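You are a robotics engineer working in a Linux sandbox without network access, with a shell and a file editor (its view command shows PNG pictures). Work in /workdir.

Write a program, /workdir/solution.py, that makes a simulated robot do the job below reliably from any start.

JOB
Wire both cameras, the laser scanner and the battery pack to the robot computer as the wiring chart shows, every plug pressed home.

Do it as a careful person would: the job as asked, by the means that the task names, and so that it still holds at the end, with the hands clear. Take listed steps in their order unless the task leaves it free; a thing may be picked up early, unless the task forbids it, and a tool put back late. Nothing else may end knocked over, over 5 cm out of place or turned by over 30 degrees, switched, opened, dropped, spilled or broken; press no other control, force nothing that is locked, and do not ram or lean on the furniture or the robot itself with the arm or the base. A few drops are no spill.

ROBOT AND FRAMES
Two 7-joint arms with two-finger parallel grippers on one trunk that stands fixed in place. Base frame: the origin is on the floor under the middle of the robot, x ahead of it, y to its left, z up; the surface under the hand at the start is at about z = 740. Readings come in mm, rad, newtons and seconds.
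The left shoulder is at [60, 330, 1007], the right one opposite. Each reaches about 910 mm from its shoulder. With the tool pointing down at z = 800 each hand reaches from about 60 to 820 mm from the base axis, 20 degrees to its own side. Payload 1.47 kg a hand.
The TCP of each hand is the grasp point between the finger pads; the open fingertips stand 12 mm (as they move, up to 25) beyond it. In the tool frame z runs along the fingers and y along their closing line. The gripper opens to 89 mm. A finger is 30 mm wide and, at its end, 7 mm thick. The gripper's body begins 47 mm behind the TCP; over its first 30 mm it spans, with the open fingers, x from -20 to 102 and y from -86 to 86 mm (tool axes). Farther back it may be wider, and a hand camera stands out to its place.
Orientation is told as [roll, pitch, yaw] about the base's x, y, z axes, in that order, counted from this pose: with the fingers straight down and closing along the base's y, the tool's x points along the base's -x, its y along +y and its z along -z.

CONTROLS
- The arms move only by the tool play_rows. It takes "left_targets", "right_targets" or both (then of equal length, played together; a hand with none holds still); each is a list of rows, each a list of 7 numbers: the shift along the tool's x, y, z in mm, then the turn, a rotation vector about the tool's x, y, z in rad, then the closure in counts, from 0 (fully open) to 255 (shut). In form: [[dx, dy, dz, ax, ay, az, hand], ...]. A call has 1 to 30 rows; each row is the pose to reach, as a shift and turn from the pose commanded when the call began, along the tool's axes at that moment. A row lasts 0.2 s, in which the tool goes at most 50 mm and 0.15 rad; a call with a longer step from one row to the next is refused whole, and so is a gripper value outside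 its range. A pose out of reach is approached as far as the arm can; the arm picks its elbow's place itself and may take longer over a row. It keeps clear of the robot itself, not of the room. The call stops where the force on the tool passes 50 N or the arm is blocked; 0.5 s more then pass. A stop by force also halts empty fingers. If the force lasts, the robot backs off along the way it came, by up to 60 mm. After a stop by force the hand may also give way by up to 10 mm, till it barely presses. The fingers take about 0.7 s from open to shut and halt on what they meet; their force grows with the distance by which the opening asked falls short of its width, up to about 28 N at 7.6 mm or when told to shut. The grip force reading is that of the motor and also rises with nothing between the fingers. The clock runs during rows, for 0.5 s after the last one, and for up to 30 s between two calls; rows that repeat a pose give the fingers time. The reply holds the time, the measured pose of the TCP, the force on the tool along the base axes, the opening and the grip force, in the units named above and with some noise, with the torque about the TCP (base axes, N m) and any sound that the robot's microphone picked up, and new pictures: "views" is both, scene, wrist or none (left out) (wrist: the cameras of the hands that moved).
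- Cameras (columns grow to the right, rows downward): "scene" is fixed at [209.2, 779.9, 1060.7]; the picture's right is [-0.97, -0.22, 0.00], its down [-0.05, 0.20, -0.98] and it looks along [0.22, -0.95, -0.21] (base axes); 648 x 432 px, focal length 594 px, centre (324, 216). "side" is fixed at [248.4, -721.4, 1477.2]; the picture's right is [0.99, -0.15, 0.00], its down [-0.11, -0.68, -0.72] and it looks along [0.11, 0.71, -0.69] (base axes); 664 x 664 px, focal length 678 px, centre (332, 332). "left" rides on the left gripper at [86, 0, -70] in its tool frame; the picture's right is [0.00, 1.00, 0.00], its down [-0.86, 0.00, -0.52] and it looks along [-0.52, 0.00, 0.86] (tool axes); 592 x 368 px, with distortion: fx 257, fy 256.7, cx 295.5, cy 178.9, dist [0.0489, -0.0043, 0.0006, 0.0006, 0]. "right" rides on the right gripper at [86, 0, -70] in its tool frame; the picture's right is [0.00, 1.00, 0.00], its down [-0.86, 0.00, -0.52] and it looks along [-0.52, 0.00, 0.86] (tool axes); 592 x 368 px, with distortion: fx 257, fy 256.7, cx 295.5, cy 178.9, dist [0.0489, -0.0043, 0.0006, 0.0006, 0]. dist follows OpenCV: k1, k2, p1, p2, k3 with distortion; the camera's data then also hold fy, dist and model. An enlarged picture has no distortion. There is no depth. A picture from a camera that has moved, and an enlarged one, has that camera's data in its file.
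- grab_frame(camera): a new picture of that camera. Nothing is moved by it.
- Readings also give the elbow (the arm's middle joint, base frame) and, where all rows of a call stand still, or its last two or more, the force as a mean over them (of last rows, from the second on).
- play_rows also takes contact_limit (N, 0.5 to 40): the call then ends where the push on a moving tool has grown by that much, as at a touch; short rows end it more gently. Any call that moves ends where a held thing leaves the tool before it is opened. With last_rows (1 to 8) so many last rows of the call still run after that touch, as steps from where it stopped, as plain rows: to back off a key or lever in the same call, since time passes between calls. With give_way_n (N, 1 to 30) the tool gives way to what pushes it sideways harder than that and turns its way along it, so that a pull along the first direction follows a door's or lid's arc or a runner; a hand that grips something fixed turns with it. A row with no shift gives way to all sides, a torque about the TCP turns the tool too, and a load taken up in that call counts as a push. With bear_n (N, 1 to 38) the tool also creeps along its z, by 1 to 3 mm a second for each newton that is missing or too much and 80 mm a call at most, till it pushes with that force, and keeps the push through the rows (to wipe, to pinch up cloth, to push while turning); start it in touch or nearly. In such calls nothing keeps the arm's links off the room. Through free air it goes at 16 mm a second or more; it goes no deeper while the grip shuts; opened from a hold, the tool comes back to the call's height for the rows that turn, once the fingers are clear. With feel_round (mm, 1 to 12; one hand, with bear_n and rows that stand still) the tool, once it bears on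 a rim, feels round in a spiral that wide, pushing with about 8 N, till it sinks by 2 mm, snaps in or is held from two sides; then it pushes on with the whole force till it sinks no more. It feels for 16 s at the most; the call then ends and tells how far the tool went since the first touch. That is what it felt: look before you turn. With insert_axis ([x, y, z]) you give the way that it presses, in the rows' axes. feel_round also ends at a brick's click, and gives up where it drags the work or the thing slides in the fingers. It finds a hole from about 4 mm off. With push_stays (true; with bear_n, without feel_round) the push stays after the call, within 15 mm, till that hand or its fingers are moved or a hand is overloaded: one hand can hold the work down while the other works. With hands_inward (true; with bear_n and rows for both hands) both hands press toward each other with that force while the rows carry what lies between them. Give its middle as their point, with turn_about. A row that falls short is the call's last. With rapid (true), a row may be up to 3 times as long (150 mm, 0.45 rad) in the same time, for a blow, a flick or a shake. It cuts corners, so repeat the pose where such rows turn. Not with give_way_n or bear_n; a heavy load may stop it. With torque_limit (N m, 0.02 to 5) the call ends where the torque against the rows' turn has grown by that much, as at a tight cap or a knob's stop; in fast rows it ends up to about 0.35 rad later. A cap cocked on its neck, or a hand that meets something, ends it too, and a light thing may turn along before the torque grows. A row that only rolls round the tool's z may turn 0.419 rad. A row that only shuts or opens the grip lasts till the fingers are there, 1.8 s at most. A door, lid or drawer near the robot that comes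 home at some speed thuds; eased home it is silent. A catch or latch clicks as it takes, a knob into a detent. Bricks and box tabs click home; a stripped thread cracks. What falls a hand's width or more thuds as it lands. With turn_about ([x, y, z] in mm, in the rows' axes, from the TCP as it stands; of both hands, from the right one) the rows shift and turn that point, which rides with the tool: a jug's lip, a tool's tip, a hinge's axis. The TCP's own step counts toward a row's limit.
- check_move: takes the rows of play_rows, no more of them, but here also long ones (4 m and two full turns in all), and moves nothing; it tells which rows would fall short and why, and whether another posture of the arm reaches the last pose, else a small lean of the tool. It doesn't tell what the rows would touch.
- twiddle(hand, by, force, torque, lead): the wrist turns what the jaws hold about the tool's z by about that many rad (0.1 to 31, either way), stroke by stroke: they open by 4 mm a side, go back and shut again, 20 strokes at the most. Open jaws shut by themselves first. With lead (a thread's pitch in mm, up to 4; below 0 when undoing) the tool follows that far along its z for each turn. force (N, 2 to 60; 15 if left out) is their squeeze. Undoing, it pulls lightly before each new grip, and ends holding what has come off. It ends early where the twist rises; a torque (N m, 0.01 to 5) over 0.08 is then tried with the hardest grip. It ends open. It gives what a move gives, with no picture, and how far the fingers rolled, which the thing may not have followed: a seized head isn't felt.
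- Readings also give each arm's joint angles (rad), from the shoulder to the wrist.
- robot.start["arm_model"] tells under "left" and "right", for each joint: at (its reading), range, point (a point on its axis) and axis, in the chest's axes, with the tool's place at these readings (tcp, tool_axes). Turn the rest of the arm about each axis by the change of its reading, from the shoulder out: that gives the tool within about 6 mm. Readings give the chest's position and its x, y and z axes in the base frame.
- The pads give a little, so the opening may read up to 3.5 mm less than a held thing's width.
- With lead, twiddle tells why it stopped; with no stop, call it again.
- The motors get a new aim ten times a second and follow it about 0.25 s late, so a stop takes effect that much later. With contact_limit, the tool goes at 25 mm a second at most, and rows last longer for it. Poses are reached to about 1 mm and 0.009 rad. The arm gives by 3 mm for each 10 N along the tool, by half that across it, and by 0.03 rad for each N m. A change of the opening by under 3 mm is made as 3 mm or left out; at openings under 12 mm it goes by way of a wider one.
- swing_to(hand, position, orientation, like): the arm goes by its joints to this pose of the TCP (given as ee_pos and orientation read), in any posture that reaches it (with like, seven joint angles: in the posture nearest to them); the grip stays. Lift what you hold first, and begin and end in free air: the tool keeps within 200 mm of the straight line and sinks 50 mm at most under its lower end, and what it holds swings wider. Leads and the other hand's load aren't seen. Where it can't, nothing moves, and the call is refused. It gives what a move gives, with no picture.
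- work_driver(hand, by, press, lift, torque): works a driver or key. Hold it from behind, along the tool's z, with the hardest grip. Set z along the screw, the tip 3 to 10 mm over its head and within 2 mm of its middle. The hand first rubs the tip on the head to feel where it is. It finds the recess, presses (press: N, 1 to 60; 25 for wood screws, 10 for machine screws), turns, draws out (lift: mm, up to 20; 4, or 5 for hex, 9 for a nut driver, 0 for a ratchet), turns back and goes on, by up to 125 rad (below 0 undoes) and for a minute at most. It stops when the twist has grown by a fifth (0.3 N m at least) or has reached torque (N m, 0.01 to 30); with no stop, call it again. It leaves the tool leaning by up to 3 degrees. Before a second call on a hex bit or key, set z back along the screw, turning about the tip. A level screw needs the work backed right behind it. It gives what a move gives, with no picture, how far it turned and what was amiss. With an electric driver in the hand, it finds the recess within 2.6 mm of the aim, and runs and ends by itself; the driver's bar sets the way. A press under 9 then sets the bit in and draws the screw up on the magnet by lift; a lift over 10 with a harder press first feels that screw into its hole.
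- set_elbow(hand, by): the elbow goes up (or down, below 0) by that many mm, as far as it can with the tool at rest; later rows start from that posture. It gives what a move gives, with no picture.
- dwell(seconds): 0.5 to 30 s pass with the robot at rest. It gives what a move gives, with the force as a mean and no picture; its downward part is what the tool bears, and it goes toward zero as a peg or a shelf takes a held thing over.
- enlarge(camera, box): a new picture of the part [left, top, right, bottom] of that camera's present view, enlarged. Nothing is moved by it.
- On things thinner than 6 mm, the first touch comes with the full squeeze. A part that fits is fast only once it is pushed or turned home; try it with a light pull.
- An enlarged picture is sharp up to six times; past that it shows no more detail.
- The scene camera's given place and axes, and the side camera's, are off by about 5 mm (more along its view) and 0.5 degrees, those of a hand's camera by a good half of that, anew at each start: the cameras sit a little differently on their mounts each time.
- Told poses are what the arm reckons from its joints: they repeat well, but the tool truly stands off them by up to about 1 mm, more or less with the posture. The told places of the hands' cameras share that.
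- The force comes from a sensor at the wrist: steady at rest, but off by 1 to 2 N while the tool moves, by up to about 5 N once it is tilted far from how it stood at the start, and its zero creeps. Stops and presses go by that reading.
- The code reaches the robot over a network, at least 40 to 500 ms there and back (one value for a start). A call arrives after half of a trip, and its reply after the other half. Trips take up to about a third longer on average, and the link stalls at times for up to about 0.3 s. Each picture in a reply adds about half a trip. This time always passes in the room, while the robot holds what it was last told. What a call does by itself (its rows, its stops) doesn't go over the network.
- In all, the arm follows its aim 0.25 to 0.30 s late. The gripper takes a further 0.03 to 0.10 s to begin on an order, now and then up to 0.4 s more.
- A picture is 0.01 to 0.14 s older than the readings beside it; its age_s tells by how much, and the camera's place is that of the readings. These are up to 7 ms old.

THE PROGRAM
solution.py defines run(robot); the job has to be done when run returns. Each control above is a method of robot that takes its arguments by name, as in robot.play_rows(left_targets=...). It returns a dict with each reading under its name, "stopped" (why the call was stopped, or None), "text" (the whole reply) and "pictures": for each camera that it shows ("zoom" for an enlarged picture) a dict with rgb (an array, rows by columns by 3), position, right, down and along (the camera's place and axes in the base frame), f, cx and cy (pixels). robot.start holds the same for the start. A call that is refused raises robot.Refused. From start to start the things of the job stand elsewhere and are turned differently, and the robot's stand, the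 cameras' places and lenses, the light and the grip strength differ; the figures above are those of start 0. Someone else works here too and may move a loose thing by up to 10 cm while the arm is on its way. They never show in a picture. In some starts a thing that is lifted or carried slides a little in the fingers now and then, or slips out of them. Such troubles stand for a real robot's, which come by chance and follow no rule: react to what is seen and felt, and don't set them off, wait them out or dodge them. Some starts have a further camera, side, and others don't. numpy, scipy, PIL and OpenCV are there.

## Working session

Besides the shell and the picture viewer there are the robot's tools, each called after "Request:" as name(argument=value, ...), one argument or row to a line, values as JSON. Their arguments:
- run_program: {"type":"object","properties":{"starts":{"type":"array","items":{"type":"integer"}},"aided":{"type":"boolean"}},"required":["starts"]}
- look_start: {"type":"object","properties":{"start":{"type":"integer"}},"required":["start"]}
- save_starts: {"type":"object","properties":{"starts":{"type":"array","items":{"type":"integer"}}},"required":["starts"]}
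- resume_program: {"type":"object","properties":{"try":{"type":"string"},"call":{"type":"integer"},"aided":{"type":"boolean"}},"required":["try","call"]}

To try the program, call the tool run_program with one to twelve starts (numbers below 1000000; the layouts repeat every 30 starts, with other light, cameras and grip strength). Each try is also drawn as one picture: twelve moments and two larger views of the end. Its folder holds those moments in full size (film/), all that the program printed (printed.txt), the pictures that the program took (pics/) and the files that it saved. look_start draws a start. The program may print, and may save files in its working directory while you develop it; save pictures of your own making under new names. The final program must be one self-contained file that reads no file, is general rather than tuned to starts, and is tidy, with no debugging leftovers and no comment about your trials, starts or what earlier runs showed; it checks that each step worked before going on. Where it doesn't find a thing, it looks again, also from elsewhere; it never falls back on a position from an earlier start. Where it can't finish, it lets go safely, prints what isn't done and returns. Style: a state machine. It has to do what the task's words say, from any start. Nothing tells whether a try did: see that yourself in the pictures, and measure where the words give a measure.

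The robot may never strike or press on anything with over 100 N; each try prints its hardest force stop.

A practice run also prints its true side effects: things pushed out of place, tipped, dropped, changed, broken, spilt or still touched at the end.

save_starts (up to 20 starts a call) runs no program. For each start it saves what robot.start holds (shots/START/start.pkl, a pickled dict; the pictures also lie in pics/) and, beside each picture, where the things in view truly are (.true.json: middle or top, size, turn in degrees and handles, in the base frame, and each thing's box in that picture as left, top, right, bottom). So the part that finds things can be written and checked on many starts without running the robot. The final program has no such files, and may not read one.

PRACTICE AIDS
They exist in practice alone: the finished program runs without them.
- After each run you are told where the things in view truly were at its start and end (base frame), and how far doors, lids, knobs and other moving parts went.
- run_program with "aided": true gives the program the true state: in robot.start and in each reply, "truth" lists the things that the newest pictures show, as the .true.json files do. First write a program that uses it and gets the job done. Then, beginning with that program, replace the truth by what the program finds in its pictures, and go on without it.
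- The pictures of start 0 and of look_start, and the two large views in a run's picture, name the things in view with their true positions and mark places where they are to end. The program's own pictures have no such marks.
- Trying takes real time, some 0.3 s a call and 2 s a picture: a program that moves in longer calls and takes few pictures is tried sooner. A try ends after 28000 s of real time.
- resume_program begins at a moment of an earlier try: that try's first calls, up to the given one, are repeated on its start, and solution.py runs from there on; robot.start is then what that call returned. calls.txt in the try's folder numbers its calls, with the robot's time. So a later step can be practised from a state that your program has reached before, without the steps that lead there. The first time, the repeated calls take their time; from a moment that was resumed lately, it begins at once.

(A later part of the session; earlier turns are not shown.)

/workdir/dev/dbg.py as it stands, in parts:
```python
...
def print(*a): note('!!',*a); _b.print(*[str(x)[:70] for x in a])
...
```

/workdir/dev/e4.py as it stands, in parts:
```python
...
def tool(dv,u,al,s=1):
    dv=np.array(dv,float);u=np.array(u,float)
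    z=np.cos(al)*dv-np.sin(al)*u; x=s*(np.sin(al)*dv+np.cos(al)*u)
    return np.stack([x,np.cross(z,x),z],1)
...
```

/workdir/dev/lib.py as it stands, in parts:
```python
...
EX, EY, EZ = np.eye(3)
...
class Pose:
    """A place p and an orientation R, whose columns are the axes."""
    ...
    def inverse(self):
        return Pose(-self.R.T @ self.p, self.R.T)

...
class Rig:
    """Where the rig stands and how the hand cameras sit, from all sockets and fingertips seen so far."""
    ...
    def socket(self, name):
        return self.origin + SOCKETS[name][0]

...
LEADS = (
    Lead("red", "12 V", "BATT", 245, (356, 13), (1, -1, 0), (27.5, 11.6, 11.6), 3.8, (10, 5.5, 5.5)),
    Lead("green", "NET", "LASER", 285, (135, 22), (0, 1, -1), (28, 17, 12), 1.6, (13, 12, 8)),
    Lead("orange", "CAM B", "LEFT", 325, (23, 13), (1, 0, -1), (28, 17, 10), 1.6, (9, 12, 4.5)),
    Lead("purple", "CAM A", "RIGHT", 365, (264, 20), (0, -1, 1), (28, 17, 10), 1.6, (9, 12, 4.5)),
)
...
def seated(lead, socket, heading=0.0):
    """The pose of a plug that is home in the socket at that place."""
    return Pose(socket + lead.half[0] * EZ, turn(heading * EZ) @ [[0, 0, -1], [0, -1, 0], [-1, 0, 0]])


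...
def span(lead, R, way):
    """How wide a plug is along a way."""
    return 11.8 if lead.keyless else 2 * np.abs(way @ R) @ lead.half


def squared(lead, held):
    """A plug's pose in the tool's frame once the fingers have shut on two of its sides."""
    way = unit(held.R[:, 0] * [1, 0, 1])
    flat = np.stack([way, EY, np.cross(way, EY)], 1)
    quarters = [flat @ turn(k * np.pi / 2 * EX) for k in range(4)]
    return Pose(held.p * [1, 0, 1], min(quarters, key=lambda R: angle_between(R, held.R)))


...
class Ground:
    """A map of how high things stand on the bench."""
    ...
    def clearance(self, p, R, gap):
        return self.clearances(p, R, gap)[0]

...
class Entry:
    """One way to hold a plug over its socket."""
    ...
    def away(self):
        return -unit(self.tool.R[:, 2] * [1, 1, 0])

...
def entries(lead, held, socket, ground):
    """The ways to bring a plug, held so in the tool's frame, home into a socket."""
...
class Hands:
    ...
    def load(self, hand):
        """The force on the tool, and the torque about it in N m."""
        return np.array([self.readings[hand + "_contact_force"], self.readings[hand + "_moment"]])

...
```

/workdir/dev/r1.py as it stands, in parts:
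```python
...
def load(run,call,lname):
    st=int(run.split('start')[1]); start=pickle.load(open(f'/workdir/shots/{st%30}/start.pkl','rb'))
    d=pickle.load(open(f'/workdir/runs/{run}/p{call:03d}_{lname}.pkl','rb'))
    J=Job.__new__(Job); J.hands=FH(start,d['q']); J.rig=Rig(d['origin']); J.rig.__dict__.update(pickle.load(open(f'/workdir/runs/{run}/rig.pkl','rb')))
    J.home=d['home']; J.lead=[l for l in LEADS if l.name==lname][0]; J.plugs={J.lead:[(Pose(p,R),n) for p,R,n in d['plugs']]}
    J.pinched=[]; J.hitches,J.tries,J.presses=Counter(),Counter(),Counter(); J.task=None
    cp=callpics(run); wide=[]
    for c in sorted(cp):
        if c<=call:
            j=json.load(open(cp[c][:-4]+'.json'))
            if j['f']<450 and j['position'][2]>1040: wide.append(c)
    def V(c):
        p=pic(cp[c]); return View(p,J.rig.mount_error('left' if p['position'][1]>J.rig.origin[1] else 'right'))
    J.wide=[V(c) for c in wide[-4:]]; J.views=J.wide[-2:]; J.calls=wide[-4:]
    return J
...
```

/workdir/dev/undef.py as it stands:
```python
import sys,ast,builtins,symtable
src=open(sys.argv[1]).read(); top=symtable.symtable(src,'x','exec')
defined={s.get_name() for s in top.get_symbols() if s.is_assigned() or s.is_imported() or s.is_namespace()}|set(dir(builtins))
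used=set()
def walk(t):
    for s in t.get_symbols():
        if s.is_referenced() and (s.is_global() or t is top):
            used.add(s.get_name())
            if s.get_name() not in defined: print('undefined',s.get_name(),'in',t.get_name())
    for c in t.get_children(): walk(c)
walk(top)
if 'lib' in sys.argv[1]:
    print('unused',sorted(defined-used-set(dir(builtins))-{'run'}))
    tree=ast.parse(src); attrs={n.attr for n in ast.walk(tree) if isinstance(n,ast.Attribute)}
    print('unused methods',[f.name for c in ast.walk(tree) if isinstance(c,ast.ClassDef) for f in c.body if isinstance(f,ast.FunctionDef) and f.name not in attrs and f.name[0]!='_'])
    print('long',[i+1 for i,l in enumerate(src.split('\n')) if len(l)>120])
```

```bash
cd /workdir && for s in 174; do echo == $s; grep 'SEAT BATT\|SEAT 12 V\|!!\|MISSES\|TASK\|PUSH\| press \|pop' runs/045_start$s/log.txt | sed 's/  */ /g' | grep -v ' rel ' | cut -c1-150; done | head -120; for s in 150 156 162 166 173 176 178 182; do echo == $s; grep MISSES runs/045_start$s/log.txt;  grep SEAT runs/045_start$s/log.txt | sed 's/12 V/12V/; s/CAM /CAM/g' | awk '{l[$3]=$4" "$5" "$6" t"$8} END{for(k in l) printf "%s:%s | ",k,l[k]; print ""}'; done
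```

```text
== 174
#41 TASK red 12 V right y79 plan3.7 grasp0.9 (-1, 72) p[-3.7 0. 24.6] lean-69.3 yaw0.0 roll3.2 cpu5.2
#64 SEAT 12 V 5.25 5.0 5.5 tilt 3 [ 474. -132.] 12 V
#65 SEAT 12 V 4.25 4.0 5.5 tilt 3 [ 474. -132.] 12 V
#66 SEAT 12 V 0.25 0.0 1.5 tilt 3 [ 474. -132.] 12 V
 press 1 release SNAP at [0.2 0.3 2.4] 2.3@2 3.7@5 5.0@8 5.9@12 6.4@14 10.6@11 10.7@18 end [0.4 0. ] [0.4 1.8]
#68 SEAT 12 V 0.25 0.0 1.5 tilt 3 [ 474. -132.] pressed F[-2.1 -0.7 18.2] 12 V
#82 TASK red BATT left y-213 plan5.8 grasp3.1 (1, 55) p[ 1.4 0. 25.3] lean55.0 yaw0.0 roll-33.4 cpu2.1
#100 SEAT 12 V 0.25 1.0 0.5 tilt 2 [ 474. -132.] BATT
 press 1 back_out at [ 0.1 -0.3 2.4] 0.7@4 0.7@6 0.9@8 0.9@13 end [-0.2 -0.2] [ 1.1 -1.6]
 press 2 back_out at [1.6 0.6 2.6] 0.7@5 0.8@7 0.8@9 1.1@13 end [1.4 0.5] [ 0.7 -1.1]
 press 3 back_out at [-1.4 0.2 2.7] 0.9@4 1.1@7 1.2@10 1.2@12 end [-1.3 0.3] [-0.8 0.1]
 press 4 back_out at [-0. 2.1 2.4] 1.1@4 1.0@6 1.1@10 end [0.1 2.1] [ 0.3 -0.7]
 press 5 back_out at [ 0.3 -0.3 2. ] 0.9@5 0.9@7 1.2@9 1.2@13 end [-0.2 -1. ] [ 1.3 -0.7]
 press 6 back_out at [-0. 0.8 1.8] 1.0@4 0.9@6 0.9@10 1.0@13 end [0.3 0.8] [ 1. -1.2]
#145 SEAT BATT 5.25 5.0 6.5 tilt 5 [ 463. -205.] BATT
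#146 SEAT BATT 5.25 5.0 5.5 tilt 5 [ 463. -205.] BATT
#148 SEAT BATT 5.25 4.0 5.5 tilt 5 [ 463. -205.] BATT
#149 SEAT BATT 4.25 4.0 5.5 tilt 6 [ 463. -205.] BATT
#150 SEAT BATT 4.25 4.0 4.5 tilt 6 [ 463. -205.] BATT
#151 SEAT BATT 4.25 4.0 5.5 tilt 6 [ 463. -205.] BATT
 press 7 press at [ 2.8 -0.3 1.8] 1.3@4 1.3@7 3.7@6 4.9@8 5.2@10 5.5@13 5.7@15 6.1@18 6.3@21 6.6@23 end [ 4.7 -0.9] [ 0.1 -0.4]
#154 SEAT BATT 4.25 4.0 5.5 tilt 7 [ 463. -205.] BATT
#156 SEAT BATT 4.25 4.0 5.5 tilt 8 [ 463. -205.] BATT
#159 SEAT BATT 4.25 4.0 5.5 tilt 9 [ 462. -204.] BATT
 press 7 press at [ 4.6 -0.8 -6.7] 6.7@12 6.7@14 6.7@16 6.7@19 6.8@22 6.8@25 end [ 4.5 -0.9] [-1.1 1.1]
#164 SEAT BATT 4.25 4.0 5.5 tilt 10 [ 462. -204.] BATT
#166 SEAT BATT 4.25 3.0 5.5 tilt 11 [ 462. -204.] BATT
#170 SEAT BATT 4.25 4.0 5.5 tilt 11 [ 462. -204.] BATT
 press 7 push_home at [ 4.4 -0.8 -7.1] 7.4@11 7.4@14 7.5@16 7.3@20 7.3@22 7.3@24 7.4@28 end [ 4.3 -0.6] [ 0.8 -0.1]
#172 SEAT BATT 5.25 5.0 6.5 tilt 3 [ 464. -206.] BATT
 PUSH_HOME False
 press 7 release at [ 4.5 -0.6 -10.7] 12.6@0 15.2@-1 end [ 5.7 -2.6] [0.3 0.4]
#197 MISSES 2 12 V=0.2 BATT=4.9
#206 MISSES 2 12 V=0.0 BATT=5.4
#215 MISSES 2 12 V=0.1 BATT=5.5
!! inspect: the plug in BATT is not home
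#222 TASK red BATT STANDING right y-128 plan3.7 grasp2.0 (1, 35) p[-4.1 0. 24.8] lean35.0 yaw0.0 roll10.0 cpu1.3
#231 SEAT BATT 5.25 5.0 6.5 tilt 4 [ 467. -207.] BATT
#232 SEAT BATT 5.25 5.0 5.5 tilt 4 [ 466. -207.] BATT
#233 SEAT BATT 4.25 4.0 4.5 tilt 4 [ 466. -207.] BATT
#234 SEAT BATT 1.25 0.0 1.5 tilt 4 [ 466. -207.] BATT
 press 0 release SNAP at [-0.8 0.6 -4.4] 5.3@12 5.8@16 9.2@12 9.3@18 end [-0.8 0.4] [-0.4 0.7]
#236 SEAT BATT 1.25 0.0 1.5 tilt 4 [ 466. -207.] pressed F[ 0.7 0.3 17.7] BATT
#255 TASK orange LEFT left y171 plan12.1 grasp2.9 (1, 45) p[-4.5 -0. 28.5] lean45.6 yaw-0.0 roll-0.4 cpu1.6
#259 TASK purple CAM A left y157 plan5.6 grasp0.1 (-1, 72) p[-3. 0. 25.8] lean-73.1 yaw0.0 roll0.4 cpu3.8
 press 1 release SNAP at [-0.3 0.2 2.5] 1.6@4 2.2@6 3.6@9 3.6@12 4.6@13 8.9@9 8.9@15 8.9@18 end [-0. -0.1] [ 0.2 -0.4]
#303 TASK purple NONE cpu0.4
#320 TASK purple NONE cpu0.4
#320 TASK purple None left y-190 plan10.9 grasp6.8 () p[ 0. 0. 25.6] lean-89.7 yaw-0.1 roll72.5 cpu2.0
#342 TASK purple RIGHT right y119 plan13.8 grasp2.9 (1, 45) p[-4.6 -0. 28.7] lean45.0 yaw-0.0 roll-0.2 cpu1.4
 press 1 release SNAP at [-0. 0.1 2.3] 1.6@4 2.7@6 3.6@8 4.3@13 4.4@17 4.7@19 9.5@14 9.5@21 end [-0.6 0.1] [1.1 0.1]
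#392 TASK orange LEFT left y171 plan9.0 grasp2.9 (1, 45) p[-3.7 -0. 27.7] lean45.8 yaw-0.0 roll-0.4 cpu1.6
 press 1 release SNAP at [0.3 0.4 2.9] 1.7@3 2.8@6 3.1@8 4.8@10 5.3@14 9.7@10 9.8@14 9.8@20 end [ 0.1 -0.1] [ 0.7 -0.9]
#435 TASK orange CAM B left y-47 plan2.8 grasp0.5 (-1, 72) p[-3.7 -0. 23.9] lean-72.0 yaw-0.0 roll10.0 cpu1.7
#450 SEAT BATT 1.25 1.0 1.5 tilt 3 [ 466. -207.] CAM B
 press 1 release SNAP at [-0.3 0.2 2.3] 1.4@3 2.2@6 3.4@8 3.8@11 4.6@13 8.8@11 8.9@15 8.9@20 end [ 0. -0.2] [-0.6 0. ]
#479 TASK green NET left y-153 plan2.7 grasp0.0 (-1, 72) p[-3.6 -0. 24. ] lean-72.1 yaw-0.0 roll0.1 cpu1.7
 press 1 release SNAP at [0.1 0.2 2. ] 2.5@2 3.7@4 5.7@5 6.4@8 8.0@9 8.5@13 8.9@15 13.3@11 13.3@16 13.3@20 end [-0.3 -0. ] [ 0.7 -1.4]
#524 TASK green LASER right y163 plan6.6 grasp2.6 (-1, 80) p[-4. 0. 23.7] lean-80.0 yaw0.0 roll20.0 cpu1.6
 press 1 release SNAP at [ 0.4 -0.1 2.9] 2.2@3 3.6@5 6.5@4 7.3@8 7.9@11 8.9@14 13.0@9 13.1@16 13.1@18 end [-0.1 -0.5] [-0.1 0.7]
#586 MISSES 8 12 V=0.3 BATT=0.7 CAM A=0.0 CAM B=0.1 LASER=0.1 LEFT=0.2 NET=0.0 RIGHT=0.2
!! All eight plugs are home.
== 150
#457 MISSES 8 12 V=0.2 BATT=0.1 CAM A=0.2 CAM B=0.0 LASER=0.2 LEFT=0.6 NET=0.1 RIGHT=0.2
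CAMB:-0.50 0.0 0.0 t0 | LEFT:0.50 0.0 0.0 t0 | RIGHT:0.50 0.0 0.0 t1 | 12V:0.25 1.0 0.5 t1 | LASER:-0.50 0.0 0.0 t0 | NET:0.50 0.0 0.0 t0 | BATT:0.25 1.0 0.5 t1 | CAMA:0.50 0.0 0.0 t1 | 
== 156
#497 MISSES 8 12 V=0.6 BATT=0.3 CAM A=0.1 CAM B=0.0 LASER=0.2 LEFT=0.3 NET=0.1 RIGHT=0.1
CAMB:0.50 0.0 0.0 t1 | LEFT:0.50 0.0 0.0 t1 | RIGHT:0.50 0.0 0.0 t0 | 12V:1.25 1.0 1.5 t1 | LASER:0.50 0.0 0.0 t1 | NET:0.50 0.0 0.0 t1 | BATT:0.25 1.0 0.5 t2 | CAMA:0.50 0.0 0.0 t1 | 
== 162
#503 MISSES 7 12 V=0.1 BATT=0.2 CAM A=0.2 CAM B=0.1 LASER=0.5 LEFT=1.1 RIGHT=0.3
#524 MISSES 8 12 V=0.4 BATT=0.1 CAM A=0.2 CAM B=0.1 LASER=0.4 LEFT=0.9 NET=0.0 RIGHT=0.1
#545 MISSES 8 12 V=0.4 BATT=0.1 CAM A=0.1 CAM B=0.1 LASER=0.3 LEFT=0.8 NET=0.0 RIGHT=0.1
CAMB:0.50 0.0 0.0 t0 | LEFT:0.50 0.0 1.0 t3 | RIGHT:0.50 0.0 0.0 t1 | 12V:0.25 0.0 0.5 t2 | LASER:0.50 0.0 0.0 t0 | NET:0.50 0.0 0.0 t1 | BATT:0.25 1.0 0.5 t2 | CAMA:0.50 0.0 0.0 t1 | 
== 166
#435 MISSES 8 12 V=0.2 BATT=0.3 CAM A=0.1 CAM B=0.1 LASER=0.5 LEFT=0.7 NET=0.2 RIGHT=0.2
CAMB:0.50 0.0 0.0 t1 | LEFT:0.50 0.0 0.0 t1 | RIGHT:0.50 0.0 0.0 t2 | 12V:0.25 1.0 0.5 t2 | LASER:0.50 0.0 0.0 t1 | NET:0.50 0.0 0.0 t1 | BATT:0.25 0.0 0.5 t0 | CAMA:0.50 0.0 0.0 t0 | 
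== 173
#418 MISSES 8 12 V=0.6 BATT=0.4 CAM A=0.3 CAM B=0.1 LASER=0.4 LEFT=0.5 NET=0.1 RIGHT=0.3
CAMB:0.50 0.0 0.0 t1 | LEFT:0.50 0.0 0.0 t1 | RIGHT:0.50 0.0 0.0 t1 | 12V:0.25 0.0 0.5 t2 | LASER:0.50 0.0 0.0 t0 | NET:0.50 0.0 0.0 t1 | BATT:0.25 0.0 0.5 t1 | CAMA:0.50 0.0 0.0 t0 | 
== 176
#445 MISSES 8 12 V=0.4 BATT=0.2 CAM A=0.1 CAM B=0.1 LASER=0.1 LEFT=0.1 NET=0.1 RIGHT=0.2
CAMB:0.50 0.0 0.0 t0 | LEFT:-0.50 0.0 0.0 t0 | RIGHT:0.50 0.0 0.0 t1 | 12V:1.25 1.0 0.5 t2 | LASER:0.50 0.0 0.0 t0 | BATT:0.25 0.0 0.5 t2 | NET:0.50 0.0 0.0 t0 | CAMA:0.50 0.0 0.0 t1 | 
== 178
#446 MISSES 8 12 V=0.6 BATT=0.4 CAM A=0.0 CAM B=0.1 LASER=0.3 LEFT=0.6 NET=0.2 RIGHT=0.6
CAMB:0.50 0.0 0.0 t0 | LEFT:-0.50 0.0 0.0 t0 | RIGHT:0.50 0.0 0.0 t0 | 12V:1.25 1.0 1.5 t4 | LASER:0.50 0.0 0.0 t0 | NET:0.50 0.0 0.0 t1 | BATT:0.25 0.0 0.5 t1 | CAMA:0.50 0.0 0.0 t0 | 
== 182
#447 MISSES 8 12 V=0.4 BATT=0.3 CAM A=0.1 CAM B=0.1 LASER=0.1 LEFT=0.1 NET=0.1 RIGHT=0.3
CAMB:0.50 0.0 0.0 t0 | LEFT:-0.50 0.0 0.0 t0 | RIGHT:0.50 0.0 0.0 t0 | 12V:0.25 0.0 0.5 t2 | LASER:0.50 0.0 0.0 t0 | NET:0.50 0.0 0.0 t0 | BATT:0.25 0.0 0.5 t1 | CAMA:0.50 0.0 0.0 t1 | 
```

```bash
cd /workdir && for r in 035_start125 036_start109 037_start117 037_start119 037_start120 037_start123 038_start131 038_start134 040_start132; do echo == $r; grep -v '^    #' runs/$r/log.txt | grep -B5 -A0 'finds no way' | sed 's/  */ /g' | cut -c1-190; done; sed -n 255,425p src/g_plan.py
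```

```text
== 035_start125
 plug orange p[-174.2 -12. 744.9] d[-37 93 0] roll-1 [0.89, 0.94] d104
 plug orange p[-99.6 5. 746.6] d[-70 70 -13] roll-1 [0.93, 0.96] d106
#512 TASK orange CAM B right y5 plan5.6 grasp2.8 (-1, 80) p[-3.7 0. 25.5] lean-80.0 yaw0.0 roll20.0 cpu2.5
 close p[-100.1 4.4 746.3] d[-70 70 -13] roll-0 cost4.2 (-1, 80) p[-3.6 0. 25.9] lean-80.0 yaw0.0 roll20.0 [0.97] d108
 held p[-3.9 0.6 25.9] lean-81.1 yaw1.0 roll15.8 area 27 gap 18.5 [0.71] d109
!! carry: the right arm finds no way
== 036_start109
 plug green p[-160.1 -90.2 754.4] d[-44 -83 -33] roll90 [0.38, 0.39] d041
#205 TASK green NET right y-90 plan15.8 grasp13.4 (1, 45) p[-6.2 0. 30.3] lean45.0 yaw0.0 roll32.0 cpu1.1
#205 DONE search
 close p[-160.1 -91.3 753.1] d[-45 -83 -33] roll90 cost6.5 (1, 45) p[-2.5 0. 26.5] lean45.0 yaw0.0 roll58.0 [0.88] d043
 held p[-1. 0.1 27.7] lean45.2 yaw-0.1 roll-88.8 area 91 gap 12.4 [0.56] d044
!! carry: the right arm finds no way
== 037_start117
 press 1 release SNAP at [-0.6 0.2 2.7] 2.6@2 3.5@4 4.4@6 7.2@6 8.3@10 8.6@10 9.2@14 13.4@11 13.4@14 13.4@18 end [-0.3 -0.4] [ 1.3 -0.2]
 plug green p[-115. 157.4 749.3] d[-85 50 -18] roll-0 [0.62, 0.71] d034
#192 TASK green LASER left y157 plan14.1 grasp4.2 (1, 55) p[-0.8 -0. 28. ] lean55.0 yaw-0.0 roll20.0 cpu1.7
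 close p[-114.4 157.7 748.4] d[-85 50 -18] roll-1 cost1.5 (1, 63) p[ 2.6 -0. 24.8] lean63.0 yaw-0.0 roll10.0 [0.9] d036
 held p[ 2.6 -0. 25. ] lean62.8 yaw-0.2 roll0.6 area 81 gap 17.2 [0.8] d037
!! carry: the left arm finds no way
== 037_start119
 press 1 release SNAP at [ 0.1 -0.4 2.7] 2.0@2 2.9@5 3.6@8 4.5@9 5.0@12 9.6@9 9.7@13 9.7@18 end [-0.6 -0.1] [0.2 0.4]
 plug purple p[-184.7 35.2 747.8] d[-76 60 -22] roll0 [0.93, 0.93] d038
#242 TASK purple CAM A right y35 plan2.3 grasp0.0 (-1, 72) p[-4.1 0. 22.4] lean-72.0 yaw0.0 roll-0.0 cpu2.0
 close p[-185. 34.4 747.3] d[-77 60 -22] roll-0 cost0.0 (-1, 72) p[-3.9 0. 23.2] lean-72.0 yaw0.0 roll-0.0 [0.98] d040
 held p[-4.5 -0. 22.2] lean-73.8 yaw0.3 roll-88.7 area 198 gap 10.1 [0.62] d041
!! carry: the right arm finds no way
== 037_start120
 press 1 release SNAP at [ 0.1 -0.2 2.6] 2.2@3 3.3@5 5.9@4 6.3@7 7.3@10 7.4@15 8.4@16 12.3@13 12.3@18 end [0.4 0.4] [0.1 0.1]
 plug green p[-107.5 177.2 749.3] d[-77 62 -18] roll3 [0.71, 0.91] d024
#158 TASK green LASER right y177 plan7.4 grasp3.6 (1, 55) p[-0.6 -0. 27.6] lean55.0 yaw-0.0 roll20.0 cpu1.9
 close p[-107.5 178. 748.4] d[-76 62 -18] roll1 cost1.5 (1, 63) p[ 2.7 -0. 24.4] lean63.0 yaw-0.0 roll10.0 [0.96] d026
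 held p[ 3. -0. 24.9] lean63.3 yaw0.5 roll-0.4 area 81 gap 17.2 [0.9] d027
!! carry: the right arm finds no way
== 037_start123
 press 1 release SNAP at [-0.2 -0. 2.3] 2.1@3 3.0@6 3.3@8 4.8@10 5.2@12 9.8@9 9.8@14 9.8@17 end [-0.4 0.4] [-0. 0.5]
 plug orange p[-82.5 -51.2 747.1] d[-42 -89 -16] roll-0 [0.85, 0.82] d064
#350 TASK orange CAM B left y-51 plan2.9 grasp0.5 (-1, 72) p[-3.9 -0. 23.2] lean-72.0 yaw-0.0 roll-10.0 cpu1.4
 close p[-82.6 -51.1 746.6] d[-42 -89 -15] roll0 cost0.5 (-1, 72) p[-3.7 -0. 23.9] lean-72.0 yaw-0.0 roll-10.0 [0.93] d066
 held p[-3. 0.1 23.5] lean-72.9 yaw-0.2 roll-3.9 area 87 gap 17.6 [0.88] d067
!! carry: the left arm finds no way
== 038_start131
 press 1 release SNAP at [-0. 0.1 2.4] 2.3@4 3.1@6 5.2@4 6.4@8 7.1@11 7.7@14 11.8@8 11.9@15 11.9@18 end [0.5 0. ] [ 0.6 -0.2]
 plug green p[-118.3 182.3 749.4] d[-83 53 -14] roll3 [0.5, 0.84] d028
#159 TASK green LASER left y182 plan11.5 grasp5.9 (1, 55) p[-1.5 -0. 28.9] lean55.0 yaw-0.0 roll20.0 cpu1.7
 close p[-117.2 181.6 748.9] d[-83 54 -15] roll1 cost1.8 (1, 63) p[ 2. -0. 25.9] lean63.0 yaw-0.0 roll10.0 [0.95] d030
 held p[ 1.6 -0. 26.3] lean63.0 yaw-0.4 roll1.0 area 56 gap 17.3 [0.88] d031
!! carry: the left arm finds no way
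== 038_start134
 press 1 release SNAP at [0.2 0.2 2.7] 1.5@3 2.6@6 3.6@8 4.5@11 4.9@13 9.1@9 9.1@15 9.2@18 end [ 0.1 -0. ] [0. 1.3]
 plug purple p[-196.3 44.4 748. ] d[-72 69 -9] roll-9 [0.63, 0.67] d044
#255 TASK purple CAM A right y44 plan4.7 grasp1.7 (1, 55) p[ 0.2 -0. 26.5] lean55.0 yaw-0.0 roll-10.0 cpu2.1
 close p[-197.1 44.7 747.4] d[-73 68 -9] roll-3 cost1.1 (1, 55) p[ 0.5 -0. 26.2] lean55.0 yaw-0.0 roll-0.0 [0.88] d046
 held p[ 3. -0.1 28.2] lean55.5 yaw-0.4 roll-88.5 area 72 gap 10.4 [0.84] d047
!! carry: the right arm finds no way
== 040_start132
 press 1 release SNAP at [ 0.1 -0. 2.5] 2.7@3 3.5@4 6.0@3 6.8@6 7.5@9 8.0@12 8.9@15 12.8@13 12.9@16 12.8@21 end [0.1 0.3] [ 0.2 -0.3]
 plug green p[-88.2 172.5 753.8] d[-77 51 -37] roll124 [0.79, 0.7] true-est[ 0.4 1.5 -1. ] d051
#192 TASK green LASER right y172 plan15.4 grasp0.8 (1, 55) p[ 0.6 -0. 26. ] lean55.0 yaw-0.0 roll-10.0 cpu1.3
 close p[-88.5 173.4 753.8] d[-77 52 -36] roll120 cost1.4 (1, 55) p[-0.1 -0. 27. ] lean55.0 yaw-0.0 roll-10.0 [0.9] true-est[ 0.6 0.6 -1. ] d053
 held p[ 0.3 0.1 27.5] lean55.0 yaw0.6 roll89.6 area 85 gap 12.4 [0.61] true-est[-0.3 -0.5 -0.5] d054
!! carry: the right arm finds no way
        bites = np.arange(11, 3.4, -0.5)
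        places = spot.p + (bites[:, None] - radius - FINGER_END) * R[:, 2]
        free = ground.clearance(places, R, gap) > 0.3
        grasp = Grasp(Pose(places[free.argmax()], R), -R[:, 2], gap, 3 * (gap < PINCH_GAP))
        grasp.cost += 6 * (tilt ** 2 + cant ** 2) + short(bites[free.argmax()], 9, 2)
        grasp.cost += grasp.hindrance(ground) if free.any() else np.inf
        if np.isfinite(grasp.cost):
            found.append(grasp)
    found = [replace(grasp, onward=rests(lead, grasp.tool.inverse() * spot, anchor, reach, ground, heading))
             for grasp in sorted(found, key=lambda grasp: grasp.cost)[:6]]
    return [grasp for grasp in found if grasp.onward]


def natural_reach(lead):
    """How far from a plug that is home the lead's other plug lies when the cord is at ease."""
    return 0.7 * lead.length - 15


def trailing_cost(lead, plug, others, name, rig):
    """How badly a lead's other plug will lie once the first is in the named socket.

    It lies best when the cord has drawn it a little way after it, clear of the rig and not far from its own
    socket.  If it has to be carried round the first plug, the cord is twisted.  A plug that is carried toward
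    the other pushes that ahead of it, which must not go off the bench.
    """
    if not others:
        return 0.0
    socket, onward = rig.socket(name), rig.socket(lead.port if name == lead.device else lead.device)
    way = (others[0].p - socket) * [1, 1, 0]
    apart, natural = np.linalg.norm(way), natural_reach(lead)
    ends = socket + way * min(1, (natural + 15) / apart)
    cost = short(apart - natural, 20, 14) + short(natural - apart, -60, 110)
    cost += short(others[0].R[:, 0] @ unit(way), 0.7, 0.2) + short(rig.origin[0] - ends[0], 85, 16)
    cost += short(-abs(ends[1] - onward[1]), -140, 70)
    cost += 4 * (not lead.keyless and unit(way)[1] * np.sign(onward[1] - socket[1]) < -0.5)
    pushed = others[0].p[1] + 0.5 * (socket[1] - plug.p[1]) - rig.origin[1]
    return cost + short(-abs(pushed + 10), -255, 12)


def travel(a, b):
    """A cost for the swing between each of the postures a and each of b."""
    change = np.abs(a[:, None] - b)
    return 0.25 * change.max(2) ** 2 + 0.2 * change.sum(2)


def distinct(costs, keys, most):
    """The numbers of the cheapest few whose keys differ from each other."""
    picked = []
    for k in np.argsort(costs)[:400]:
        if len(picked) < most and np.isfinite(costs[k]) and (np.abs(keys[picked] - keys[k]).max(1) > 0.35).all():
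            picked.append(k)
    return picked


@dataclass
class Plan:
    cost: float
    option: object
    postures: np.ndarray


class Planner:
    """Picks postures for one arm while the other stands still."""

    def __init__(self, hands, hand, ground):
        other = HANDS[1 - HANDS.index(hand)]
        centres, radii = hands.arms[other].balls(hands.joints(other)[None])
        self.arm, self.now, self.ground, self.others = hands.arms[hand], hands.joints(hand), ground, (centres[0], radii)
        self.hubs = hands.hubs[hand]

    def toll(self, stops, leash):
        """The cost of a swing.

        With a lead in the hand, leash is a place and how far from it the tool may go.  The
        tool should then go straight, for the stiff cord pushes its other end about.
        """
        between = np.vstack([np.linspace(a, b, 5)[1:] for a, b in zip(stops, stops[1:])])
        p, R, _, _ = self.arm.forward(between)
        room, room_to_arches = self.ground.clearances(p, R, 30)
        cost = self.arm.strain(between, self.ground, self.others, nimble=False)
        cost += short(room, 25, 8) + short(room, 8, 0.8) + short(np.maximum(room_to_arches, -10), 25, 9)
        turning = angle_between(R[1:], R[:-1]).sum()
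        if leash is None:
            return cost.max() + turning ** 2 / 20 + 0.2 * len(stops)
        cost += short(leash[1] - np.linalg.norm(p - leash[0], axis=1), 0, 12)
        ends, steps = p[[0, -1], 2], np.diff(self.arm.forward(stops)[0][:, :2], axis=0)
        cost += short(ends.max() + 20 - p[:, 2], 0, 25) + short(p[:, 2], ends.min() - 10, 15)
        detour = np.linalg.norm(steps, axis=1).sum() - np.linalg.norm(steps.sum(0))
        return cost.max() + turning ** 2 / 5 + (detour / 45) ** 2

    def route(self, start, goal, leash=None):
        """The cost of the best swing between two postures, and the postures after the first."""
        found = [(self.toll(stops, leash), stops[1:]) for stops in self.arm.swings(start, goal)]
        return min(found, key=lambda route: route[0])

    def detour(self, goal):
        """Like route, for the empty hand from here, by way of another posture if that is much better."""
        found = [self.route(self.now, goal)]
        for hub in self.hubs if found[0][0] > 10 else ():
            there, on = self.route(self.now, hub), self.route(hub, goal)
            found.append((max(there[0], on[0]) + 4, np.vstack([there[1], on[1]])))
        return min(found, key=lambda route: route[0])

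    def postures(self, options):
        R, paths = np.array([o.tool.R for o in options]), np.array([o.path() for o in options])
        which, first, last, cost = self.arm.postures(R, paths, self.ground, self.others, self.now)
        return which, first, last, cost + np.array([o.cost for o in options])[which]

    def plans(self, options, leash=None, worst_toll=WORST_TOLL):
        """Plans to reach one of the options from here, the best first."""
        if not options:
            return []
        which, first, _, cost = self.postures(options)
        cost = cost + travel(self.now[None], first)[0]
        found = []
        for k in distinct(cost, first, 20):
            if len(found) < 3 or cost[k] + 1 < min(plan.cost for plan in found):
                toll, stops = self.route(self.now, first[k], leash) if leash else self.detour(first[k])
                if toll < worst_toll:
                    found.append(Plan(cost[k] + toll, options[which[k]], stops))
        return sorted(found, key=lambda plan: plan.cost)

    def grasp_plans(self, options, leash):
        """Like plans, for grasps, of which only those count from which the hand can go onward."""
        if not options:
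            return []
        onward = [(k, entry) for k, grasp in enumerate(options) for entry in grasp.onward]
        which, first, lifted, cost = self.postures(options)
        way, over, _, then = self.postures([entry for _, entry in onward])
        cost = (cost + 0.3 * travel(self.now[None], first)[0])[:, None] + then + travel(lifted, over)
        cost[which[:, None] != np.array([k for k, _ in onward])[way]] = np.inf
        found = []
        for i in distinct(cost.min(1), first, 12) if cost.size else ():
            j = cost[i].argmin()
            if len(found) < 2 or cost[i, j] + 2 < min(plan.cost for plan in found):
                carry = self.route(lifted[i], over[j], leash)[0]
                toll, stops = self.detour(first[i]) if carry < WORST_TOLL else (np.inf, None)
                if toll < WORST_TOLL:
                    found.append(Plan(cost[i, j] + 0.4 * toll + carry, options[which[i]], stops))
        return sorted(found, key=lambda plan: plan.cost)


@dataclass
class Stand:
    """A pose to go to and stay at."""
    tool: Pose
    cost: float = 0.0

    def path(self):
        return self.tool.p[None]


def watch_stand(origin, hand, nearer=0.0):
    """From where a hand sees all the leads and is out of the other's way."""
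    side = SIDE[hand]
    place = origin + [-230 + 0.4 * nearer, side * (340 - nearer), 1130]
    return Stand(looking(place, origin + [-50, side * 30, BENCH], EX))


def search_stands(origin, hand):
    """From where a hand sees between the rig's parts and behind them."""
    side = SIDE[hand]
    return [Stand(looking(origin + [x, side * y, 1070], origin + [-50, side * 40, BENCH], EX), (x / 50) ** 2)
            for x in (0, -40, -80, -120) for y in (170, 220)]


def check_stands(origin, hand, place):
    """From where, at or near a place left of the rig's origin, a hand sees all the sockets past its own fingers."""
    mirror = np.array([1, SIDE[hand], 1])
    return [Stand(looking(origin + mirror * place + mirror * [0, more, more], origin + mirror * [45, 35, 790], EX),
                  (more / 20) ** 2) for more in (0, 30, 60)]
```

```bash
cd /workdir && sed -n 1,163p src/g_plan.py; cat > /tmp/nw.py <<'E'
import sys,pickle,glob; sys.path.insert(0,'dev')
from lib import *
np.set_printoptions(precision=1,suppress=True,linewidth=200)
for run,n,name,home in [('037_start117',37,'LASER',{'NET','12 V','BATT'}),('037_start120',27,'LASER',{'NET','12 V','BATT'}),('038_start131',31,'LASER',{'NET','12 V','BATT'}),('037_start123',67,'CAM B',{'NET','12 V','BATT','LASER','LEFT'}),('035_start125',109,'CAM B',{'NET','12 V','BATT','LASER'})]:
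    try: k=pickle.load(open(f'runs/{run}/k{n:03d}_held.pkl','rb'))
    except Exception as e: print(run,e); continue
    d=pickle.load(open(f'runs/{run}/rig.pkl','rb')); r=Rig(d['first']); r.__dict__.update(d)
    L=[l for l in LEADS if l.name==k['lead'][1]][0]
    held=Pose(*k['tool'][1:]).inverse()*Pose(*k['pose'][1:])
    g=Ground(r.origin,home)
    print(run,name,held.p,[(round(e.heading,1),round(e.cost,1)) for e in entries(L,held,r.socket(name),g)],[(round(e.heading,1),round(e.cost,1)) for e in entries(L,squared(L,held),r.socket(name),g)])
    for heading in (0,np.pi):
        entry = Entry(heading, seated(L, r.socket(name), heading) * held.inverse(), 0)
        path = entry.path() + 4 * EZ
        way = np.vstack([np.linspace(a, b, 5) for a, b in zip(path, path[1:])])
        print('   ',heading,entry.away(),g.clearance(way, entry.tool.R, span(L, held.R, EY) + 4).min())
E
python /tmp/nw.py
```

```text
# ---------------------------------------------------------------- planning

# What stands on the bench, from the rig's origin: x from, to, y from, to, top.
BLOCKS = (
    (-42, 85, -250, 250, 746), (-36, 51, -76, 76, 788), (28, 52, -63, 63, 802),
    (-40, 58, 103, 153, 778), (16, 56, 108, 148, 806), (-40, 58, -152, -104, 782),
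    (-16, 37, 184, 226, 788), (-33, -16, 193, 217, 779), (-16, 37, -226, -184, 788), (-33, -16, -217, -193, 779),
    (-260, 150, -420, -316, 804), (-260, 150, -700, -420, 860),
)
ARCH_TOP = 900  # of a cord between its two sockets
FRONT_EDGE, SIDE_EDGE = -290, 295  # of the bench, from the rig's origin


class Ground:
    """A map of how high things stand on the bench."""

    def __init__(self, origin, filled=()):
        self.origin, self.corner = origin, origin[:2] + [-450, -700]
        self.heights = np.full((800, 1300), BENCH, np.float32)
        seats = [SOCKETS[name][0] for name in filled]
        self.build(self.heights, BLOCKS)
        self.build(self.heights, [(x - 3, x + 3, y - 5, y + 5, z + 28) for x, y, z in seats])
        self.build(self.heights, [(x - 2, x + 2, y - 1, y + 1, z + 50) for x, y, z in seats])
        chart = BENCH + np.minimum(1.4 * (np.arange(800) - 450 - 85), 275)
        self.heights = np.maximum(self.heights, np.float32(chart[:, None]))
        self.with_arches = self.heights.copy()
        spans = [sorted(SOCKETS[name][0][1] for name in lead.sockets)
                 for lead in LEADS if any(name in filled for name in lead.sockets)]
        self.build(self.with_arches, [(-14, 60, low - 17, high + 17, ARCH_TOP) for low, high in spans])

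    @staticmethod
    def build(heights, blocks):
        for x0, x1, y0, y1, top in blocks:
            block = heights[x0 + 447:x1 + 454, max(y0 + 697, 0):y1 + 704]
            block[:] = np.maximum(block, top)

    def cells(self, points):
        cells = np.clip(np.int32(points[..., :2] - self.corner + 0.5), 0, np.array(self.heights.shape) - 1)
        return cells[..., 0], cells[..., 1]

    def add_cords(self, view, leads):
        """Take in those of the leads that a view from above shows lying on the bench in front of the rig."""
        radius = THICK * abs(view.scale(view.on_level(view.size / 2, BENCH)))
        front = self.heights[90:410, 380:1000]
        cord_pixels, plug_pixels = (view.project(level_grid(self.corner[0] + np.arange(90, 410),
                                                            self.corner[1] + np.arange(380, 1000), BENCH + z))
                                    for z in (2.5, 7))
        for lead in leads:
            girth = girth_map(view, lead)
            plugs = cv2.distanceTransform(np.uint8(girth < radius), cv2.DIST_L2, 5) < radius
            front[:] = np.maximum(front, BENCH + 4.5 * (sample(girth, cord_pixels) > 0.7))
            front[:] = np.maximum(front, BENCH + 2 * lead.half[2] * (sample(np.float32(plugs), plug_pixels) > 0.5))

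    def headroom(self, points):
        return points[..., 2] - self.heights[self.cells(points)]

    def clearances(self, p, R, gap):
        """The room under the hand at each pose: to what stands there, and to the cords that arch over it."""
        skin, spare = hand_skin(round(gap))
        points = p[..., None, :] + skin @ np.swapaxes(R, -1, -2)
        cells = self.cells(points)
        return [(points[..., 2] - spare - heights[cells]).min(-1) for heights in (self.heights, self.with_arches)]

    def clearance(self, p, R, gap):
        return self.clearances(p, R, gap)[0]

    def crowding(self, p, R):
        """A cost for places at which the hand's body is in among the arching cords, where it may catch."""
        points = p[..., None, :] + BODY_SKIN @ R.T
        return short(max((points[..., 2] - self.with_arches[self.cells(points)]).min(), -55), -5, 11)


@dataclass
class Grasp:
    tool: Pose
    back: np.ndarray  # the way from which the hand comes
    gap: float        # the opening with which it comes
    cost: float
    style: tuple = ()
    onward: list = ()  # the options for where it goes from here

    def path(self):
        """Places of the tool: high above, looking at the plug, at the plug, and lifted."""
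        look = self.tool.p + 32 * self.back
        return np.array([[*look[:2], max(look[2] + 50, TRAVEL_LEVEL)], look, self.tool.p,
                         [*self.tool.p[:2], max(look[2], CARRY_LEVEL)]])

    def hindrance(self, ground):
        """A cost for what is in the hand's way; infinite if there is no room."""
        high, look, low, lifted = self.path()
        way = np.vstack([np.linspace(high, look, 8), np.linspace(look, low, 6), np.linspace(low, lifted, 10)])
        room = ground.clearance(way, self.tool.R, self.gap).min()
        return ground.crowding(way, self.tool.R) if room > -0.25 else np.inf


class Hoist(Grasp):
    """A grasp by which a plug is drawn out of its socket, and its lead up into the air."""

    def path(self):
        return np.vstack([super().path()[:3], hoisting(self.tool)])


def hoisting(tool):
    """Places of a tool that holds a plug in its socket: with the plug out, clear of the arching cords, and high up."""
    away = tool.p + 50 * (EZ - unit(tool.R[:, 2] * [1, 1, 0]))
    return np.array([tool.p + 16 * EZ, *np.linspace(away, [*away[:2], HOIST_LEVEL], 3)])


TRAVEL_LEVEL, CARRY_LEVEL, HOIST_LEVEL = 910.0, 850.0, 1200.0
WORST_TOLL = 25.0
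PINCH_GAP, WIDE_GAP = 24.0, 88.0

# How the hand may stand to a plug: with its camera over the tip (1) or over the cord (-1),
# the angle in degrees between fingers and plug, and how much less that is liked.
STYLES = {(1, 35): 0.5, (1, 45): 0.0, (1, 55): 0.0, (1, 63): 1.0, (-1, 62): 1.0, (-1, 72): 0.0, (-1, 80): 0.7}
CANTS = np.radians([0, -10, 10, -20, 20, -32, 32, -45, 45])


def grasps(lead, plug, ground):
    """The ways to take a plug, the best first.

    The hand leans back over the cord and takes the plug's body with one corner of its
    fingers, so that they end behind the body's front and the plug can go home.
    """
    plug, found = unrolled(lead, plug), []
    for quarter, style, cant in itertools.product(range(4), STYLES, CANTS):
        frame = rolled(plug, quarter * np.pi / 2 + cant)
        if frame.R[2, 2] < -0.2 or abs(cant) > 0.6 and not lead.keyless:
            continue
        flip, lean = style[0], np.radians(style[1])
        R = frame.R @ turn((np.pi / 2 + lean) * EY) @ turn((flip + 1) * np.pi / 2 * EZ)
        half_height = lead.half[1 if quarter % 2 else 2]
        gap = span(lead, plug.R, R[:, 1]) + 8
        ahead = lead.half[0] - 3 - FINGER_WIDTH * np.sin(lean)
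        depths = np.arange(-half_height - 3, half_height - 3, 0.4)
        places = frame.apply([[ahead, 0, depth] for depth in depths]) - R @ [-flip * FINGER_WIDTH / 2, 0, FINGER_END]
        free = ground.clearance(places, R, gap) > -0.2
        if not free.any():
            continue
        grasp = Grasp(Pose(places[free.argmax()], R), frame.R[:, 2], gap, 0, style)
        area, spread = pad_touch(lead, grasp.tool.inverse() * plug)
        grasp.cost = STYLES[style] + short(area, 36, 7) + short(spread, 4.3, 1.0) + grasp.hindrance(ground)
        grasp.cost += (cant / 0.6) ** 2 if lead.keyless else (cant / 0.25) ** 2 + 1.5 * (quarter % 2)
        if np.isfinite(grasp.cost):
            found.append(grasp)
    return sorted(found, key=lambda grasp: grasp.cost)


def pad_touch(lead, held):
    """The area in which a pad touches a plug that is held so, and how far it spreads from its middle.

    The larger both are, the less the plug can twist or get away.
    """
    way = unit(held.R[:, 0] * [1, 0, 1])
    across = np.cross(way, EY)
    half_height = lead.half[1] if abs(across @ held.R[:, 1]) > 0.7 else lead.half[2]
    flat = np.array([lead.half[0] - 1, half_height - lead.rounding, 0])
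    points = held.p + space_grid(-flat, flat - 0.5, 1) @ [way, across, EY]
    touch = points[(np.abs(points[:, 0]) < FINGER_WIDTH / 2) & (points[:, 2] < FINGER_END - 2)]
    return len(touch), np.linalg.norm(touch - touch.mean(0), axis=1).mean() if len(touch) else 0.0


037_start117 LASER [ 2.6 -0.  25. ] [] []
    0 [-1. -0.  0.] -3.706732030185435
    3.141592653589793 [1. 0. 0.] -130.58380941212943
037_start120 LASER [ 3.  -0.  24.9] [] []
    0 [-1.  0.  0.] -5.446691161297281
    3.141592653589793 [ 1. -0.  0.] -131.16088303218396
038_start131 LASER [ 1.6 -0.  26.3] [] []
    0 [-1. -0.  0.] -6.138110687777271
    3.141592653589793 [1. 0. 0.] -134.5159920384192
037_start123 CAM B [-3.   0.1 23.5] [(np.float64(0.0), np.float64(0.0))] [(np.float64(0.0), np.float64(0.0))]
    0 [-1.   0.1  0. ] 6.0324434354556615
    3.141592653589793 [ 1.  -0.1  0. ] -118.50413558132334
035_start125 CAM B [-3.9  0.6 25.9] [] [(np.float64(0.0), np.float64(0.0))]
    0 [-1.  -0.3  0. ] -14.361774700927072
    3.141592653589793 [1.  0.3 0. ] -151.09967105408975
```

```bash
cd /workdir && ls && ls src dev | head -100 && cat dev/build.sh && ./dev/build.sh solution.py && python dev/undef.py solution.py; cmp solution.py runs/044_start215/solution.py && echo same; wc solution.py
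```

```text
dev
pics
runs
shots
solution.py
src
start0
dev:
base0.py
build.sh
c1.py
c2.py
c3.py
charts.png
cur_dev.py
dbg.py
e1.py
e2.py
e3.py
e4.py
e5.py
ed.py
edge.py
f1.py
guard.py
h1.py
h2.py
k1.py
kin.py
lib.py
mk.sh
mont.py
o1.py
o10.py
o11.py
o2.py
o3.py
o4.py
o5.py
o6.py
o7.py
o8.py
o9.py
out
p1.py
p2.py
p3.py
q1.py
r1.py
r2.py
r3.py
r3b.py
res.sh
s1.py
s2.py
s3.py
s4.py
seg.sh
show.sh
sk.py
sk2.py
src_009
src_012
src_013
src_015
src_018
src_023
src_034
src_039
src_042
st.py
st2.py
t1.py
t2.py
t3.py
t4.py
t5.py
tw.py
tw2.py
u.py
undef.py
v1.py
w1.py
w2.py
w3.py
w4.py
x1.py
x10.py
x2.py
x9.py
y1.py
y2.py
z1.py
z2.py
z3.py

src:
a_head.py
b_geom.py
c_arm.py
d_hand.py
e_rig.py
f_plug.py
g_plan.py
h_hands.py
j_job.py
#!/bin/bash
# usage: build.sh out extra...
cd /workdir; out=$1; shift; cat src/[a-y]_*.py "$@" > $out
same
  2086  12926 102558 solution.py
```

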